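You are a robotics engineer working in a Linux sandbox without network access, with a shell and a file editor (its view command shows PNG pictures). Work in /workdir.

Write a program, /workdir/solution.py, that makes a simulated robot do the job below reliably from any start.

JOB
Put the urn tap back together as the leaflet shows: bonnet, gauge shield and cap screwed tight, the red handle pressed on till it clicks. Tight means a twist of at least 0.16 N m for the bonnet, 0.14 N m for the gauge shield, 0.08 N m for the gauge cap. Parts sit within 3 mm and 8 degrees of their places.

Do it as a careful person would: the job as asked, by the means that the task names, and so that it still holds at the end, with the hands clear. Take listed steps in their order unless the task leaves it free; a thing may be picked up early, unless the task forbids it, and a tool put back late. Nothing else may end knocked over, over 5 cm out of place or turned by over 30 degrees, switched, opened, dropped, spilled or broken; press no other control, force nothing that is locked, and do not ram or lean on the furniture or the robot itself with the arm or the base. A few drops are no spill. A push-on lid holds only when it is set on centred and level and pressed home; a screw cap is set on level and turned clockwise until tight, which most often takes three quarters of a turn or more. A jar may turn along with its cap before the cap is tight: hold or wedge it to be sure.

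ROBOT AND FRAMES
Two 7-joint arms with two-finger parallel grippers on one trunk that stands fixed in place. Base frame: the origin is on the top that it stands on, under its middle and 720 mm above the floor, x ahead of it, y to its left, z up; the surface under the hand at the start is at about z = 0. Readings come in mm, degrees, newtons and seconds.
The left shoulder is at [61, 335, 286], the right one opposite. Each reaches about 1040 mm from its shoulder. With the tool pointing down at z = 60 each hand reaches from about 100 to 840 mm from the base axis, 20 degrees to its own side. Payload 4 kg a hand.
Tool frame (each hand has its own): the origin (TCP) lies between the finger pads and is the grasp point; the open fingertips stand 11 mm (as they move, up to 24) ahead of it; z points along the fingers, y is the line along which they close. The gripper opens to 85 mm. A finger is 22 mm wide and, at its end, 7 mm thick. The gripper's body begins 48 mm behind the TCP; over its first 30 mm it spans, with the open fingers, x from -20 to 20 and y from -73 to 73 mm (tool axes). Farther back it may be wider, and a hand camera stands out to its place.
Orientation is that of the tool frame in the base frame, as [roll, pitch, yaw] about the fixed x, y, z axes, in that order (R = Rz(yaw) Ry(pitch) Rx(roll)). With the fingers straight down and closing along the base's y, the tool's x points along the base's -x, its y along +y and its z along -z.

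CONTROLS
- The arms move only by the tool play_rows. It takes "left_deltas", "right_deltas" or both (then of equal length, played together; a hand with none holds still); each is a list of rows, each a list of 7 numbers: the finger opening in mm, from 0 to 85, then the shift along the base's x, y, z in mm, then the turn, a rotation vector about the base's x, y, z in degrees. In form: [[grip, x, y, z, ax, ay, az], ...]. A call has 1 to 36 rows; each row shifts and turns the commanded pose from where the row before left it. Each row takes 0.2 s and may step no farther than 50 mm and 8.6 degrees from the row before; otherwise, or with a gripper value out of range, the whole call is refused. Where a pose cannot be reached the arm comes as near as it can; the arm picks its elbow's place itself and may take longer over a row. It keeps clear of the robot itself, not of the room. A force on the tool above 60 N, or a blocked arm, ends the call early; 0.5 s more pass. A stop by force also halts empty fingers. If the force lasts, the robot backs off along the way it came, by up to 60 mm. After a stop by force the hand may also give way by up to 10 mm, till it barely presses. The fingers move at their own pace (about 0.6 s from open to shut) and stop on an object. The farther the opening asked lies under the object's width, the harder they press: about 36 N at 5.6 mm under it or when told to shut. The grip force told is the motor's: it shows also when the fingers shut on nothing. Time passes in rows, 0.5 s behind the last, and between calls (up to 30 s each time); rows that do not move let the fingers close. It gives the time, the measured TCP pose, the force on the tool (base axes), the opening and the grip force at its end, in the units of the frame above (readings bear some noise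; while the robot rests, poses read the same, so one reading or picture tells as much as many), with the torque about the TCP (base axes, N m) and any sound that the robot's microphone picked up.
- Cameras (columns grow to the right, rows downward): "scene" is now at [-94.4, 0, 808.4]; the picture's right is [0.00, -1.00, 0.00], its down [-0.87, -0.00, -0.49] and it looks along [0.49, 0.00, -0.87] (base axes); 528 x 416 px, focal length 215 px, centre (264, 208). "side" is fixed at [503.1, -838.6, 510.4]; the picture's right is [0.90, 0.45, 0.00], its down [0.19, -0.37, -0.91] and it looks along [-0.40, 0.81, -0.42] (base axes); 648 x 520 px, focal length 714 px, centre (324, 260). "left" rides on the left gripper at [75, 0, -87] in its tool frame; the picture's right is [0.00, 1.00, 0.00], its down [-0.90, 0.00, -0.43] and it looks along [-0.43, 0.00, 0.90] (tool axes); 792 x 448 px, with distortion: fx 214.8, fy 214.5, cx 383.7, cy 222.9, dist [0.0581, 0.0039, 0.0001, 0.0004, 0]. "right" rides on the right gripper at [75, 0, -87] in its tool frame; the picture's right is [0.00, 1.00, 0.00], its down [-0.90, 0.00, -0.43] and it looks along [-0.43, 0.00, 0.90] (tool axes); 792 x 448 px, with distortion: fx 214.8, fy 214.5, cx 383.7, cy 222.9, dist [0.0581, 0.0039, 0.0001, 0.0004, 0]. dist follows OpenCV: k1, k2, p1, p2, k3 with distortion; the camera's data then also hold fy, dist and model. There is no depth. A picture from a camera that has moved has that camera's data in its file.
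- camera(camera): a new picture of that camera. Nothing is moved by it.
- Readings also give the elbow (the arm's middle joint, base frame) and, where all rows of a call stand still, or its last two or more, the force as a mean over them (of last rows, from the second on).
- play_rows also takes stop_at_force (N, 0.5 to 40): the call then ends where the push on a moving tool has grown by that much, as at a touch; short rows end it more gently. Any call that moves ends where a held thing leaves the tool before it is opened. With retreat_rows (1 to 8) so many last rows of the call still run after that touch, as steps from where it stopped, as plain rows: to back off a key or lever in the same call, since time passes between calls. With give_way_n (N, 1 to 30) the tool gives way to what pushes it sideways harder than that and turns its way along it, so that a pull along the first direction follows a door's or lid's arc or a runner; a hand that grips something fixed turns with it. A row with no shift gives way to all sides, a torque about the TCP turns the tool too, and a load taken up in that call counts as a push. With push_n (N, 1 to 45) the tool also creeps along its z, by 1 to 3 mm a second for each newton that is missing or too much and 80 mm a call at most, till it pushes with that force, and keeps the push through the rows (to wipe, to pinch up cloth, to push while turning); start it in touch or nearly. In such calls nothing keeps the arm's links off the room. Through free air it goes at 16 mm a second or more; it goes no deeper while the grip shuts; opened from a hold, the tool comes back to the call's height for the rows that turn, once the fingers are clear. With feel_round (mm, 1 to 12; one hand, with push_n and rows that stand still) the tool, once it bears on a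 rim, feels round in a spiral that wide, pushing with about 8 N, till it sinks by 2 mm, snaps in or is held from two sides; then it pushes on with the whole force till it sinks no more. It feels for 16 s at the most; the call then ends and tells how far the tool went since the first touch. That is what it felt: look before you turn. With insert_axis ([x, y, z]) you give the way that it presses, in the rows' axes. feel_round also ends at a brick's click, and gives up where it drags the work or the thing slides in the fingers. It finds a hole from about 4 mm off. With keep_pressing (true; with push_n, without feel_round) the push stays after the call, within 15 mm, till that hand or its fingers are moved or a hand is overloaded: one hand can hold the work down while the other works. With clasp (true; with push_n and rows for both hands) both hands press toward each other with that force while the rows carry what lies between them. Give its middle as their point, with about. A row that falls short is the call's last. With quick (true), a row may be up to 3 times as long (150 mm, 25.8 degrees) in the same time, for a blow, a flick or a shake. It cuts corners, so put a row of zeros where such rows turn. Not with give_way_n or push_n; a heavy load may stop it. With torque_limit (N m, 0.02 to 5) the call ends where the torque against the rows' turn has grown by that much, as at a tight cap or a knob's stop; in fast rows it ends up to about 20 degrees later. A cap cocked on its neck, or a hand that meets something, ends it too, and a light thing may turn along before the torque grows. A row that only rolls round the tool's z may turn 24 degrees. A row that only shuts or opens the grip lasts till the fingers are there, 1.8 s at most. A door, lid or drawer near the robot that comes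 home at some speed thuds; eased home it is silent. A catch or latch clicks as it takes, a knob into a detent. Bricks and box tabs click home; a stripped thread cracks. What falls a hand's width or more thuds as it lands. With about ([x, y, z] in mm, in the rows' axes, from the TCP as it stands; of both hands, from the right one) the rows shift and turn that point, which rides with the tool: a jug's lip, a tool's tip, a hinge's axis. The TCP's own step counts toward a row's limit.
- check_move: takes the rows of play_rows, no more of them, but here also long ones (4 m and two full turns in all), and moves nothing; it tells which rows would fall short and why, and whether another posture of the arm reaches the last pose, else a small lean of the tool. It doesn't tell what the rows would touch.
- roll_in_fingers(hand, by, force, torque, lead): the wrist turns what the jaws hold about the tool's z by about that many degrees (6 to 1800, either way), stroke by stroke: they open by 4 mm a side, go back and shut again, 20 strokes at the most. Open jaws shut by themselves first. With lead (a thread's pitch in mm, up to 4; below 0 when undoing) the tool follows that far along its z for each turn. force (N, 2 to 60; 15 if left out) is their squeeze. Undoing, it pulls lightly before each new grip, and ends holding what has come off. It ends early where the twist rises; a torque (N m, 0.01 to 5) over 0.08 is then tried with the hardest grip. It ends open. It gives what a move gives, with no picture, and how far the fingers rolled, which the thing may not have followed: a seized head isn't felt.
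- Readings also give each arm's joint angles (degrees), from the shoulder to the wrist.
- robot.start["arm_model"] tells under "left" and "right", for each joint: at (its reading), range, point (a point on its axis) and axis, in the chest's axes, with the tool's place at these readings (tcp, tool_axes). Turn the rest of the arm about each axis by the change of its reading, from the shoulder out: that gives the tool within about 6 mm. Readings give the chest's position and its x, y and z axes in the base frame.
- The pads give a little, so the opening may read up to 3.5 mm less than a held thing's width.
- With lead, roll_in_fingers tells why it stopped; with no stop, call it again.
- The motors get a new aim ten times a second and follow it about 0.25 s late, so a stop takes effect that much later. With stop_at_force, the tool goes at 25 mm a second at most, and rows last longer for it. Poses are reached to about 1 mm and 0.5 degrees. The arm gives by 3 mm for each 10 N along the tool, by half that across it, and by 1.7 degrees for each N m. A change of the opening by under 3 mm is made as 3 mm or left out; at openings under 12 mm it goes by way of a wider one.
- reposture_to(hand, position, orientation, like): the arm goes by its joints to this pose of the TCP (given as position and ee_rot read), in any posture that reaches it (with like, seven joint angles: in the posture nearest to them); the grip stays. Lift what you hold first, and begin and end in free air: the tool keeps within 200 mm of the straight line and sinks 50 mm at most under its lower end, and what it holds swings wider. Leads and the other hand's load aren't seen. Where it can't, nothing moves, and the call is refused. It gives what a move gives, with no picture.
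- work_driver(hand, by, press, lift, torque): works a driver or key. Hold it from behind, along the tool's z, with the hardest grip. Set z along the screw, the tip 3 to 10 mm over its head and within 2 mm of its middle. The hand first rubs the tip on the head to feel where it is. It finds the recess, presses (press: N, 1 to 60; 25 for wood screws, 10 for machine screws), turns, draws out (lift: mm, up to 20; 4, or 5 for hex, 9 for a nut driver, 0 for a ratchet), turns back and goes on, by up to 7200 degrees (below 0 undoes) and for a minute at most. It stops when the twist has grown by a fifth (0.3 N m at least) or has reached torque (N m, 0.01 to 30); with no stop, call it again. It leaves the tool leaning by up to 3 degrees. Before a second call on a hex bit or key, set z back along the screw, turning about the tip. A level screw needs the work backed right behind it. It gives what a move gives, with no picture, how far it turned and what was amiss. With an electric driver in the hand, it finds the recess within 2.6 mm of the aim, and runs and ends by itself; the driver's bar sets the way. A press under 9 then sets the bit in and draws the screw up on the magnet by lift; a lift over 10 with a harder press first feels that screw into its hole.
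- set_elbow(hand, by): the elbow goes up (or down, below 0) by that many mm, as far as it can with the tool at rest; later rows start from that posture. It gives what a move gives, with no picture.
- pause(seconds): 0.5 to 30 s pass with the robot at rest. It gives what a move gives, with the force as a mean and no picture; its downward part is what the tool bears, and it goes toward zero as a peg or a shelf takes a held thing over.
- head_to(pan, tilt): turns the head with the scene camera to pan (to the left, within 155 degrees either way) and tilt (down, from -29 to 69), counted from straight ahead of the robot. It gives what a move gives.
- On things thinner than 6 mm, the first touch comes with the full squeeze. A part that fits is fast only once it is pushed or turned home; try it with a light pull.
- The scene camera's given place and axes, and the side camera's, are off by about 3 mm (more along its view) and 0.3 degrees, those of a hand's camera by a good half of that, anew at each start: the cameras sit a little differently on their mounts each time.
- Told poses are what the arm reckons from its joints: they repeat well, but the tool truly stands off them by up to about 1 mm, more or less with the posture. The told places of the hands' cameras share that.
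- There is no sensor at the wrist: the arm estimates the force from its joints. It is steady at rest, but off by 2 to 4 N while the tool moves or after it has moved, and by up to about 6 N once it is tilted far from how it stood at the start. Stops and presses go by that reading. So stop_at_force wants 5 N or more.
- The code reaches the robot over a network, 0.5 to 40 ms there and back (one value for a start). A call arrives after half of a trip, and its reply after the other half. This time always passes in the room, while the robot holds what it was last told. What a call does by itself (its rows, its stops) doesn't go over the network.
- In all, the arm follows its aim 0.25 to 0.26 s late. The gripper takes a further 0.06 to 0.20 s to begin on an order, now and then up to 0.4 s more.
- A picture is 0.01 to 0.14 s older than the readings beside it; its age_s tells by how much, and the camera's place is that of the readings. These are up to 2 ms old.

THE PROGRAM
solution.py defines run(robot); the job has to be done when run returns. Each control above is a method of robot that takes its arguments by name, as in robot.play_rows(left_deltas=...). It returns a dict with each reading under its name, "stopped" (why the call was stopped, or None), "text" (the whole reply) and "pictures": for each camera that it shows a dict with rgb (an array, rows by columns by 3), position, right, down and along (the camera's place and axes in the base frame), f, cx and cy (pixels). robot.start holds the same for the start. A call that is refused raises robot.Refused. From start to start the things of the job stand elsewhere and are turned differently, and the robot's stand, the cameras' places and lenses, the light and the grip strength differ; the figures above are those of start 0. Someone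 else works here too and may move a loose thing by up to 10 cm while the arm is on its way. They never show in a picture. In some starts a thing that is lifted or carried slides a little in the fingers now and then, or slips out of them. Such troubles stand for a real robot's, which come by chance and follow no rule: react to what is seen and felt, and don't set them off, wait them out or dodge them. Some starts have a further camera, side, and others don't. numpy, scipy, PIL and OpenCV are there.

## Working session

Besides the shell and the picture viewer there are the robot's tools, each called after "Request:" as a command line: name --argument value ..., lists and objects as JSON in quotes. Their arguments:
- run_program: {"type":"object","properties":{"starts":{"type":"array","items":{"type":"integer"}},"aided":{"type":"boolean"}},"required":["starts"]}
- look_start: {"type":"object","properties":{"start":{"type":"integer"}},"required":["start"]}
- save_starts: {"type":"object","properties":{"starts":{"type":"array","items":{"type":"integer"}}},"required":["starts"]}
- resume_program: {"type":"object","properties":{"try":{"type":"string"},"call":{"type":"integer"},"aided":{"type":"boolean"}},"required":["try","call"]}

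Start 0 reads:
t: 0.0
left_position: [535.7, 91.9, 309.3]
left_ee_rot: [180.0, 0.1, -179.9]
left_wrist_force: [0.0, 0.0, 0.0]
left_moment: [0.0, 0.0, 0.0]
left_width: 85.3
left_grasp_force: 0.0
left_joint angles: [11.1, 34.5, -30.6, 62.8, 16.8, 86.7, 141.9]
left_elbow: [291.8, 291.1, 635.2]
right_position: [349.2, -299.3, 362.0]
right_ee_rot: [180.0, 0.0, 180.0]
right_wrist_force: [0.0, 0.0, 0.0]
right_moment: [0.0, 0.0, 0.0]
right_width: 85.3
right_grasp_force: 0.1
right_joint angles: [108.7, -31.6, 63.9, 100.7, 28.1, 93.8, 133.5]
right_elbow: [138.0, -531.1, 647.0]
chest position: [0.0, -0.1, 285.8]
chest axes: [[1.0, 0.0004, 0.0], [-0.0004, 1.0, 0.0], [0.0, 0.0, 1.0]]
head pan, tilt: [0.0, 60.9]
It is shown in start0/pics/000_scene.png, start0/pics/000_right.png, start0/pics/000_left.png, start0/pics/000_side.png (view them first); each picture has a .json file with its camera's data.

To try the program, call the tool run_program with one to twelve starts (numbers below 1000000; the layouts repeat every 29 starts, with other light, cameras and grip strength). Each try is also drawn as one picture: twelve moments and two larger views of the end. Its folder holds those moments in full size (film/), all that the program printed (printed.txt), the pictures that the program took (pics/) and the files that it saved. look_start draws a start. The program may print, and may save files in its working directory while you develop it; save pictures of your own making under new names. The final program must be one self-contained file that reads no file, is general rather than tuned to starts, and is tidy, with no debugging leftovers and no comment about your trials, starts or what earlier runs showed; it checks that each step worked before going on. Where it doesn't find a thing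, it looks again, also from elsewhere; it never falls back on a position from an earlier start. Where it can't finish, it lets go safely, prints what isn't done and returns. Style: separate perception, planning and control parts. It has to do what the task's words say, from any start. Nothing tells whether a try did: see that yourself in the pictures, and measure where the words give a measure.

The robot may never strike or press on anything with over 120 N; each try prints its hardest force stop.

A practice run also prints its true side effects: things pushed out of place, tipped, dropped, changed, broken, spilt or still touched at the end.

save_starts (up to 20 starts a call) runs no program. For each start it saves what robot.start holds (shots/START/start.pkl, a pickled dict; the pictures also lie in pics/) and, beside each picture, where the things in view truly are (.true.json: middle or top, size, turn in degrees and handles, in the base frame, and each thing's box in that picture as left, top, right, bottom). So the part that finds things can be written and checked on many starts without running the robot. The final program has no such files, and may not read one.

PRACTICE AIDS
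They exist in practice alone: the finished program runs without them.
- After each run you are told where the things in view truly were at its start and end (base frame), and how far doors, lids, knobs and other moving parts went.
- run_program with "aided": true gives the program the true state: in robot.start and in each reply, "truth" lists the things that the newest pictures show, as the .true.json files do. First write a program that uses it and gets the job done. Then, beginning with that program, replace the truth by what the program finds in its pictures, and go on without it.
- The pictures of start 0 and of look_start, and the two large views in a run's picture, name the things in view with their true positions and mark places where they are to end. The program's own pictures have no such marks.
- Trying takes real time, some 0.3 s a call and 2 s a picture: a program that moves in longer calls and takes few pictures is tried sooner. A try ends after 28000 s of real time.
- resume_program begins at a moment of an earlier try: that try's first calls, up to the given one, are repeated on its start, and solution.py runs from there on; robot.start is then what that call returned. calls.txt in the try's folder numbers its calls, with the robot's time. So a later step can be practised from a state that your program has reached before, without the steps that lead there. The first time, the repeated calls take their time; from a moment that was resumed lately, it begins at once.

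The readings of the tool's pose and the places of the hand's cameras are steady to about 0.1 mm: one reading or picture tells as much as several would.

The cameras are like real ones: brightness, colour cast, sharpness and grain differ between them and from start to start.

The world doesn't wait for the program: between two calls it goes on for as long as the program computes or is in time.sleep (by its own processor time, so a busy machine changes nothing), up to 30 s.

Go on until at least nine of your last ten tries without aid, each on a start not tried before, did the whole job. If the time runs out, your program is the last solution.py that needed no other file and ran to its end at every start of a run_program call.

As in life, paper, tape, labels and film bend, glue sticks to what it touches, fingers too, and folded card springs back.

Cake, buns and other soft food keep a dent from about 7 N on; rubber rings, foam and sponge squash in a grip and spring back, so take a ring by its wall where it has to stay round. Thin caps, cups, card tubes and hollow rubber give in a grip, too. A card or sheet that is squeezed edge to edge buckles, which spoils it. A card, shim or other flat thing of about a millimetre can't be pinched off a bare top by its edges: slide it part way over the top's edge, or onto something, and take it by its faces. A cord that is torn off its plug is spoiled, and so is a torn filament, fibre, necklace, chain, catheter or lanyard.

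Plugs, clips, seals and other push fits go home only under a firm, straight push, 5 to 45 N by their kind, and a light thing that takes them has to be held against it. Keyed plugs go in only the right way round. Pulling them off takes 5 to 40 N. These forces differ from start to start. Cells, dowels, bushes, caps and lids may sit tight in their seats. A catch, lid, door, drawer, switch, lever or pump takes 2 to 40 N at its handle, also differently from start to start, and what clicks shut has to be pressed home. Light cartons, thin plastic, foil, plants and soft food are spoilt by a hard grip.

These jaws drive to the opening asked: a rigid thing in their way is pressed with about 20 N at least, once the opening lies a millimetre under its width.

```bash
cd /workdir; ls -laR . | head -60; cat start0/pics/*.json; nproc; free -g; python3 -c "import cv2, scipy, numpy; print(cv2.__version__, scipy.__version__, numpy.__version__)"; pip list 2>/dev/null
```

```text
.:
total 16
drwxr-xr-x  4 agent agent 4096 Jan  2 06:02 .
drwxr-xr-x 22 root  root  4096 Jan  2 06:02 ..
drwxr-xr-x  2 agent agent 4096 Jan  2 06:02 pics
drwxr-xr-x  3 agent agent 4096 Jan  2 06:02 start0

./pics:
total 8
drwxr-xr-x 2 agent agent 4096 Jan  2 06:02 .
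drwxr-xr-x 4 agent agent 4096 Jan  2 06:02 ..

./start0:
total 12
drwxr-xr-x 3 agent agent 4096 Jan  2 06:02 .
drwxr-xr-x 4 agent agent 4096 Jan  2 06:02 ..
drwxr-xr-x 2 agent agent 4096 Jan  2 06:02 pics

./start0/pics:
total 1668
drwxr-xr-x 2 agent agent   4096 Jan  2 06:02 .
drwxr-xr-x 3 agent agent   4096 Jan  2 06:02 ..
-rw-r--r-- 1 agent agent    269 Jan  1  1970 000_left.json
-rw-r--r-- 1 agent agent 444986 Jan  1  1970 000_left.png
-rw-r--r-- 1 agent agent    269 Jan  1  1970 000_right.json
-rw-r--r-- 1 agent agent 456169 Jan  1  1970 000_right.png
-rw-r--r-- 1 agent agent    190 Jan  1  1970 000_scene.json
-rw-r--r-- 1 agent agent 300705 Jan  1  1970 000_scene.png
-rw-r--r-- 1 agent agent    195 Jan  1  1970 000_side.json
-rw-r--r-- 1 agent agent 474266 Jan  1  1970 000_side.png
{"position": [461.1, 92.2, 396.0], "right": [-0.0001, 1.0, -0.0001], "down": [0.9017, 0.0002, 0.4323], "along": [0.4323, 0.0001, -0.9017], "f": 214.8, "cx": 383.7, "cy": 222.9, "fy": 214.5, "dist": [0.0581, 0.0039, 0.0001, 0.0004, 0], "model": "radial", "age_s": 0.041}{"position": [274.5, -298.7, 450.0], "right": [0.0007, 1.0, 0.001], "down": [0.9022, -0.0011, 0.4312], "along": [0.4313, 0.0006, -0.9022], "f": 214.8, "cx": 383.7, "cy": 222.9, "fy": 214.5, "dist": [0.0581, 0.0039, 0.0001, 0.0004, 0], "model": "radial", "age_s": 0.053}{"position": [-94.4, 0.0, 808.4], "right": [0.0005, -1.0, 0.0], "down": [-0.8736, -0.0004, -0.4866], "along": [0.4866, 0.0002, -0.8736], "f": 215.2, "cx": 264.0, "cy": 208.0, "age_s": 0.047}{"position": [503.1, -838.6, 510.4], "right": [0.8955, 0.4451, 0.0], "down": [0.1852, -0.3727, -0.9093], "along": [-0.4048, 0.8142, -0.4162], "f": 714.3, "cx": 324.0, "cy": 260.0, "age_s": 0.101}2
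               total        used        free      shared  buff/cache   available
Mem:               3           0           3           0           0           3
Swap:              0           0           0
4.12.0 1.16.1 2.3.5
```

View /workdir/start0/pics/000_scene.png

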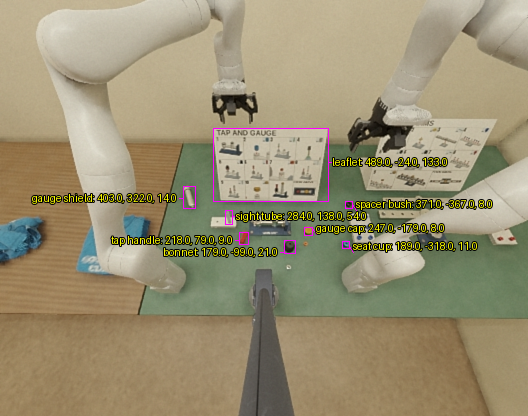

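View /workdir/start0/pics/000_right.png

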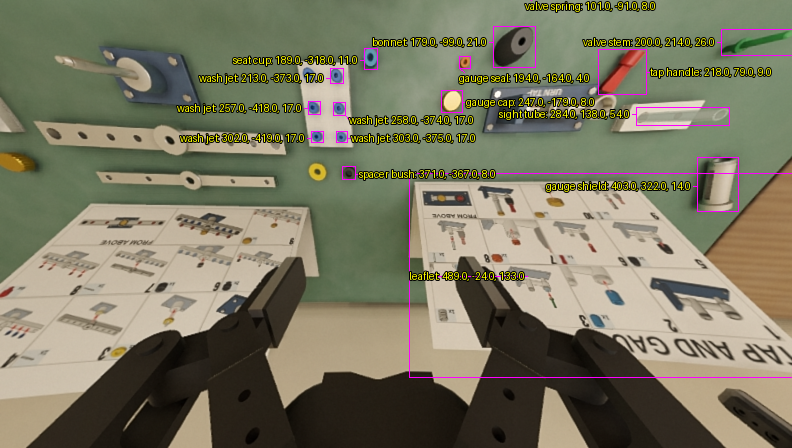

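View /workdir/start0/pics/000_left.png

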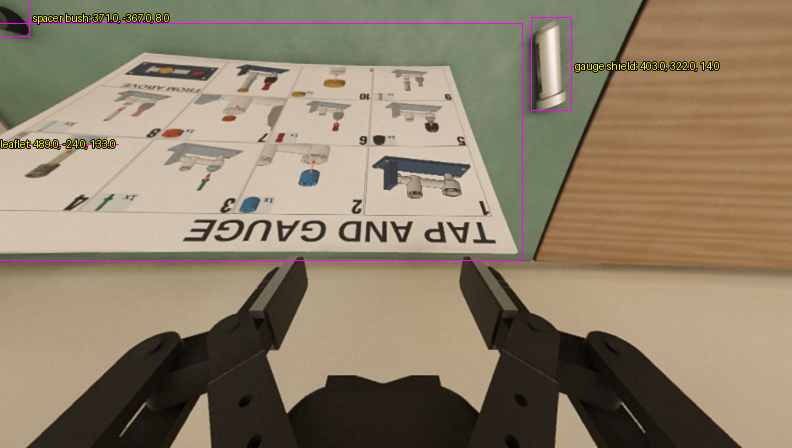

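View /workdir/start0/pics/000_side.png

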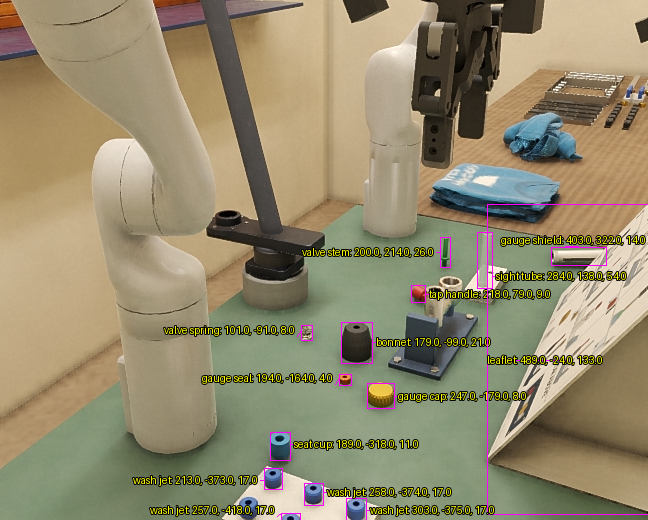

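Request:
save_starts --starts '[0,1,2,3,4,5,6,7,8,9,10,11,12,13,14,15,16,17,18,19]'

```text
shots/0: start.pkl, pics/000_scene.true.json, pics/000_right.true.json, pics/000_left.true.json, pics/000_side.true.json
shots/1: start.pkl, pics/000_scene.true.json, pics/000_right.true.json, pics/000_left.true.json, pics/000_side.true.json
shots/2: start.pkl, pics/000_scene.true.json, pics/000_right.true.json, pics/000_left.true.json, pics/000_side.true.json
shots/3: start.pkl, pics/000_scene.true.json, pics/000_right.true.json, pics/000_left.true.json, pics/000_side.true.json
shots/4: start.pkl, pics/000_scene.true.json, pics/000_right.true.json, pics/000_left.true.json, pics/000_side.true.json
shots/5: start.pkl, pics/000_scene.true.json, pics/000_right.true.json, pics/000_left.true.json, pics/000_side.true.json
shots/6: start.pkl, pics/000_scene.true.json, pics/000_right.true.json, pics/000_left.true.json, pics/000_side.true.json
shots/7: start.pkl, pics/000_scene.true.json, pics/000_right.true.json, pics/000_left.true.json, pics/000_side.true.json
shots/8: start.pkl, pics/000_scene.true.json, pics/000_right.true.json, pics/000_left.true.json, pics/000_side.true.json
shots/9: start.pkl, pics/000_scene.true.json, pics/000_right.true.json, pics/000_left.true.json, pics/000_side.true.json
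shots/10: start.pkl, pics/000_scene.true.json, pics/000_right.true.json, pics/000_left.true.json, pics/000_side.true.json
shots/11: start.pkl, pics/000_scene.true.json, pics/000_right.true.json, pics/000_left.true.json, pics/000_side.true.json
shots/12: start.pkl, pics/000_scene.true.json, pics/000_right.true.json, pics/000_left.true.json, pics/000_side.true.json
shots/13: start.pkl, pics/000_scene.true.json, pics/000_right.true.json, pics/000_left.true.json, pics/000_side.true.json
shots/14: start.pkl, pics/000_scene.true.json, pics/000_right.true.json, pics/000_left.true.json, pics/000_side.true.json
start 15: the simulator could not run this start; take another
shots/16: start.pkl, pics/000_scene.true.json, pics/000_right.true.json, pics/000_left.true.json, pics/000_side.true.json
shots/17: start.pkl, pics/000_scene.true.json, pics/000_right.true.json, pics/000_left.true.json, pics/000_side.true.json
shots/18: start.pkl, pics/000_scene.true.json, pics/000_right.true.json, pics/000_left.true.json, pics/000_side.true.json
shots/19: start.pkl, pics/000_scene.true.json, pics/000_right.true.json, pics/000_left.true.json, pics/000_side.true.json
```

Request:
save_starts --starts '[20,21,22,23,24,25,26,27,28]'

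```text
shots/20: start.pkl, pics/000_scene.true.json, pics/000_right.true.json, pics/000_left.true.json, pics/000_side.true.json
shots/21: start.pkl, pics/000_scene.true.json, pics/000_right.true.json, pics/000_left.true.json, pics/000_side.true.json
shots/22: start.pkl, pics/000_scene.true.json, pics/000_right.true.json, pics/000_left.true.json, pics/000_side.true.json
shots/23: start.pkl, pics/000_scene.true.json, pics/000_right.true.json, pics/000_left.true.json, pics/000_side.true.json
shots/24: start.pkl, pics/000_scene.true.json, pics/000_right.true.json, pics/000_left.true.json, pics/000_side.true.json
shots/25: start.pkl, pics/000_scene.true.json, pics/000_right.true.json, pics/000_left.true.json, pics/000_side.true.json
shots/26: start.pkl, pics/000_scene.true.json, pics/000_right.true.json, pics/000_left.true.json, pics/000_side.true.json
shots/27: start.pkl, pics/000_scene.true.json, pics/000_right.true.json, pics/000_left.true.json, pics/000_side.true.json
shots/28: start.pkl, pics/000_scene.true.json, pics/000_right.true.json, pics/000_left.true.json, pics/000_side.true.json
```

```bash
cd /workdir; ls shots/0 shots/0/pics; cat shots/0/pics/000_scene.true.json; echo; cat shots/0/pics/000_side.true.json; echo; python3 -c "
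import pickle
d=pickle.load(open('shots/0/start.pkl','rb'))
for k,v in d.items():
    if k=='pictures':
        for c,p in v.items(): print(c,{a:(b if a!='rgb' else b.shape) for a,b in p.items()})
    else: print(k,':',v)
"
```

```text
shots/0:
pics
start.pkl

shots/0/pics:
000_left.json
000_left.png
000_left.true.json
000_right.json
000_right.png
000_right.true.json
000_scene.json
000_scene.png
000_scene.true.json
000_side.json
000_side.png
000_side.true.json
{"time_s": 0.0, "things": [{"name": "seat cup", "centre": [189.0, -318.0, 11.0], "size": [21.0, 21.0, 22.0], "yaw": 25.0, "tilt": 0, "foot_top_z": [0.0, 22.0], "box": [342, 241, 349, 248]}, {"name": "valve stem", "centre": [200.0, 214.0, 26.0], "size": [16.0, 16.0, 52.0], "yaw": -23.0, "tilt": 0, "foot_top_z": [0.0, 53.0]}, {"name": "valve spring", "centre": [101.0, -91.0, 8.0], "size": [15.0, 15.0, 16.0], "yaw": -131.0, "tilt": 0, "foot_top_z": [0.0, 16.0]}, {"name": "gauge seal", "centre": [194.0, -164.0, 4.0], "size": [14.0, 14.0, 8.0], "yaw": -141.0, "tilt": 0, "foot_top_z": [0.0, 8.0]}, {"name": "sight tube", "centre": [284.0, 138.0, 54.0], "size": [14.0, 14.0, 100.0], "yaw": -91.0, "tilt": 0, "foot_top_z": [4.0, 104.0], "box": [225, 210, 232, 224]}, {"name": "bonnet", "centre": [179.0, -99.0, 21.0], "size": [41.0, 41.0, 41.0], "yaw": -130.0, "tilt": 0, "foot_top_z": [0.0, 41.0], "box": [284, 240, 295, 253]}, {"name": "tap handle", "centre": [218.0, 79.0, 9.0], "size": [21.0, 20.0, 50.0], "yaw": 73.0, "tilt": 99, "foot_top_z": [-5.0, 23.0], "box": [239, 232, 248, 244]}, {"name": "gauge shield", "centre": [403.0, 322.0, 14.0], "size": [32.0, 32.0, 96.0], "yaw": -158.0, "tilt": 93, "foot_top_z": [-4.0, 32.0], "box": [183, 186, 195, 208]}, {"name": "gauge cap", "centre": [247.0, -179.0, 8.0], "size": [32.0, 32.0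, 15.0], "yaw": 151.0, "tilt": 0, "foot_top_z": [0.0, 15.0], "box": [304, 227, 312, 235]}, {"name": "leaflet", "centre": [489.0, -24.0, 133.0], "size": [420.0, 193.0, 265.0], "yaw": -91.0, "tilt": 0, "foot_top_z": [0.0, 265.0], "box": [213, 128, 328, 201]}, {"name": "wash jet", "centre": [303.0, -375.0, 17.0], "size": [18.0, 18.0, 22.0], "yaw": -91.0, "tilt": 0, "foot_top_z": [6.0, 28.0]}, {"name": "spacer bush", "centre": [371.0, -367.0, 8.0], "size": [24.0, 24.0, 16.0], "yaw": -91.0, "tilt": 0, "foot_top_z": [0.0, 16.0], "box": [345, 201, 352, 208]}, {"name": "wash jet", "centre": [258.0, -374.0, 17.0], "size": [18.0, 18.0, 22.0], "yaw": -91.0, "tilt": 0, "foot_top_z": [6.0, 28.0]}, {"name": "wash jet", "centre": [302.0, -419.0, 17.0], "size": [18.0, 18.0, 22.0], "yaw": -91.0, "tilt": 0, "foot_top_z": [6.0, 28.0]}, {"name": "wash jet", "centre": [257.0, -418.0, 17.0], "size": [18.0, 18.0, 22.0], "yaw": -91.0, "tilt": 0, "foot_top_z": [6.0, 28.0]}, {"name": "wash jet", "centre": [213.0, -373.0, 17.0], "size": [18.0, 18.0, 22.0], "yaw": -91.0, "tilt": 0, "foot_top_z": [6.0, 28.0]}]}
{"time_s": 0.0, "things": [{"name": "seat cup", "centre": [189.0, -318.0, 11.0], "size": [21.0, 21.0, 22.0], "yaw": 25.0, "tilt": 0, "foot_top_z": [0.0, 22.0], "box": [270, 432, 290, 460]}, {"name": "valve stem", "centre": [200.0, 214.0, 26.0], "size": [16.0, 16.0, 52.0], "yaw": -23.0, "tilt": 0, "foot_top_z": [0.0, 53.0], "box": [440, 237, 450, 267]}, {"name": "valve spring", "centre": [101.0, -91.0, 8.0], "size": [15.0, 15.0, 16.0], "yaw": -131.0, "tilt": 0, "foot_top_z": [0.0, 16.0], "box": [301, 325, 312, 340]}, {"name": "gauge seal", "centre": [194.0, -164.0, 4.0], "size": [14.0, 14.0, 8.0], "yaw": -141.0, "tilt": 0, "foot_top_z": [0.0, 8.0], "box": [339, 374, 351, 385]}, {"name": "sight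 tube", "centre": [284.0, 138.0, 54.0], "size": [14.0, 14.0, 100.0], "yaw": -91.0, "tilt": 0, "foot_top_z": [4.0, 104.0], "box": [477, 232, 492, 288]}, {"name": "bonnet", "centre": [179.0, -99.0, 21.0], "size": [41.0, 41.0, 41.0], "yaw": -130.0, "tilt": 0, "foot_top_z": [0.0, 41.0], "box": [341, 322, 372, 363]}, {"name": "tap handle", "centre": [218.0, 79.0, 9.0], "size": [21.0, 20.0, 50.0], "yaw": 73.0, "tilt": 99, "foot_top_z": [-5.0, 23.0], "box": [411, 285, 425, 302]}, {"name": "gauge shield", "centre": [403.0, 322.0, 14.0], "size": [32.0, 32.0, 96.0], "yaw": -158.0, "tilt": 93, "foot_top_z": [-4.0, 32.0], "box": [551, 247, 606, 265]}, {"name": "gauge cap", "centre": [247.0, -179.0, 8.0], "size": [32.0, 32.0, 15.0], "yaw": 151.0, "tilt": 0, "foot_top_z": [0.0, 15.0], "box": [367, 383, 394, 408]}, {"name": "leaflet", "centre": [489.0, -24.0, 133.0], "size": [420.0, 193.0, 265.0], "yaw": -91.0, "tilt": 0, "foot_top_z": [0.0, 265.0], "box": [487, 204, 648, 514]}, {"name": "wash jet", "centre": [303.0, -375.0, 17.0], "size": [18.0, 18.0, 22.0], "yaw": -91.0, "tilt": 0, "foot_top_z": [6.0, 28.0], "box": [346, 498, 366, 520]}, {"name": "spacer bush", "centre": [371.0, -367.0, 8.0], "size": [24.0, 24.0, 16.0], "yaw": -91.0, "tilt": 0, "foot_top_z": [0.0, 16.0]}, {"name": "wash jet", "centre": [258.0, -374.0, 17.0], "size": [18.0, 18.0, 22.0], "yaw": -91.0, "tilt": 0, "foot_top_z": [6.0, 28.0], "box": [304, 483, 323, 505]}, {"name": "wash jet", "centre": [302.0, -419.0, 17.0], "size": [18.0, 18.0, 22.0], "yaw": -91.0, "tilt": 0, "foot_top_z": [6.0, 28.0]}, {"name": "wash jet", "centre": [257.0, -418.0, 17.0], "size": [18.0, 18.0, 22.0], "yaw": -91.0, "tilt": 0, "foot_top_z": [6.0, 28.0], "box": [281, 513, 300, 520]}, {"name": "wash jet", "centre": [213.0, -373.0, 17.0], "size":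 [18.0, 18.0, 22.0], "yaw": -91.0, "tilt": 0, "foot_top_z": [6.0, 28.0], "box": [264, 468, 282, 489]}]}
stopped : None
text : t: 0.0
left_position: [535.7, 91.9, 309.3]
left_ee_rot: [180.0, 0.1, -179.9]
left_wrist_force: [0.0, 0.0, 0.0]
left_moment: [0.0, 0.0, 0.0]
left_width: 85.3
left_grasp_force: 0.0
left_joint angles: [11.1, 34.5, -30.6, 62.8, 16.8, 86.7, 141.9]
left_elbow: [291.8, 291.1, 635.2]
right_position: [349.2, -299.3, 362.0]
right_ee_rot: [180.0, 0.0, 180.0]
right_wrist_force: [0.0, 0.0, 0.0]
right_moment: [0.0, 0.0, 0.0]
right_width: 85.3
right_grasp_force: 0.1
right_joint angles: [108.7, -31.6, 63.9, 100.7, 28.1, 93.8, 133.5]
right_elbow: [138.0, -531.1, 647.0]
chest position: [0.0, -0.1, 285.8]
chest axes: [[1.0, 0.0004, 0.0], [-0.0004, 1.0, 0.0], [0.0, 0.0, 1.0]]
head pan, tilt: [0.0, 60.9]
t : 0.0
left_position : [535.7, 91.9, 309.3]
left_ee_rot : [180.0, 0.1, -179.9]
left_wrist_force : [0.0, 0.0, 0.0]
left_moment : [0.0, 0.0, 0.0]
left_width : 85.3
left_grasp_force : 0.0
left_joint angles : [11.1, 34.5, -30.6, 62.8, 16.8, 86.7, 141.9]
left_elbow : [291.8, 291.1, 635.2]
right_position : [349.2, -299.3, 362.0]
right_ee_rot : [180.0, 0.0, 180.0]
right_wrist_force : [0.0, 0.0, 0.0]
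right_moment : [0.0, 0.0, 0.0]
right_width : 85.3
right_grasp_force : 0.1
right_joint angles : [108.7, -31.6, 63.9, 100.7, 28.1, 93.8, 133.5]
right_elbow : [138.0, -531.1, 647.0]
chest position : [0.0, -0.1, 285.8]
chest axes : [[1.0, 0.0004, 0.0], [-0.0004, 1.0, 0.0], [0.0, 0.0, 1.0]]
head pan, tilt : [0.0, 60.9]
scene {'position': array([-94.4,   0. , 808.4]), 'right': array([ 5.e-04, -1.e+00,  0.e+00]), 'down': array([-8.736e-01, -4.000e-04, -4.866e-01]), 'along': array([ 4.866e-01,  2.000e-04, -8.736e-01]), 'f': 215.2, 'cx': 264.0, 'cy': 208.0, 'age_s': 0.047, 'rgb': (416, 528, 3)}
right {'position': array([ 274.5, -298.7,  450. ]), 'right': array([7.e-04, 1.e+00, 1.e-03]), 'down': array([ 0.9022, -0.0011,  0.4312]), 'along': array([ 4.313e-01,  6.000e-04, -9.022e-01]), 'f': 214.8, 'cx': 383.7, 'cy': 222.9, 'fy': 214.5, 'dist': array([0.0581, 0.0039, 0.0001, 0.0004, 0.    ]), 'model': 'radial', 'age_s': 0.053, 'rgb': (448, 792, 3)}
left {'position': array([461.1,  92.2, 396. ]), 'right': array([-1.e-04,  1.e+00, -1.e-04]), 'down': array([9.017e-01, 2.000e-04, 4.323e-01]), 'along': array([ 4.323e-01,  1.000e-04, -9.017e-01]), 'f': 214.8, 'cx': 383.7, 'cy': 222.9, 'fy': 214.5, 'dist': array([0.0581, 0.0039, 0.0001, 0.0004, 0.    ]), 'model': 'radial', 'age_s': 0.041, 'rgb': (448, 792, 3)}
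side {'position': array([ 503.1, -838.6,  510.4]), 'right': array([0.8955, 0.4451, 0.    ]), 'down': array([ 0.1852, -0.3727, -0.9093]), 'along': array([-0.4048,  0.8142, -0.4162]), 'f': 714.3, 'cx': 324.0, 'cy': 260.0, 'age_s': 0.101, 'rgb': (520, 648, 3)}
arm_model : {'left': {'at': [11.15, 34.46, -30.58, 62.76, 16.77, 86.72, 141.85], 'range': [[-175.0, 175.0], [-126.0, 126.0], [-175.0, 175.0], [2.0, 145.0], [-175.0, 175.0], [-117.0, 117.0], [-175.0, 175.0]], 'point': [[60.0, 330.0, -128.3], [61.0, 335.3, 0.0], [179.1, 318.5, 173.5], [292.2, 290.6, 348.8], [452.3, 157.4, 339.0], [535.4, 92.1, 333.1], [535.6, 91.8, 165.7]], 'axis': [[0.0, 0.0, -1.0], [0.1933, 0.9811, 0.0], [0.5551, -0.1094, 0.8245], [0.5779, 0.7636, -0.2878], [0.7859, -0.6158, -0.0557], [0.6168, 0.7872, 0.0003], [0.0014, -0.0007, -1.0]], 'slides': [False, False, False, False, False, False, False], 'tcp': [535.8, 91.7, 23.6], 'tool_axes': [[-1.0, -0.0011, -0.0014], [-0.0011, 1.0, -0.0007], [0.0014, -0.0007, -1.0]]}, 'right': {'at': [108.71, -31.57, 63.9, 100.73, 28.12, 93.85, 133.49], 'range': [[-175.0, 175.0], [-126.0, 126.0], [-175.0, 175.0], [2.0, 145.0], [-175.0, 175.0], [-117.0, 117.0], [-175.0, 175.0]], 'point': [[60.0, -330.0, -128.3], [65.1, -328.3, 0.0], [106.5, -430.6, 179.3], [137.6, -531.2, 361.5], [276.4, -376.5, 378.6], [349.0, -299.7, 385.8], [348.9, -299.5, 218.3]], 'axis': [[0.0, 0.0, 1.0], [-0.9471, -0.3208, 0.0], [-0.168, 0.4959, -0.852], [-0.6621, 0.5835, 0.4702], [-0.6863, -0.7241, -0.0677], [-0.7258, 0.6879, 0.0001], [-0.0004, -0.0005, 1.0]], 'slides': [False, False, False, False, False, False, False], 'tcp': [349.0, -299.4, 76.3], 'tool_axes': [[-1.0, -0.0004, -0.0004], [-0.0004, 1.0, 0.0005], [0.0004, 0.0005, -1.0]]}}
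```

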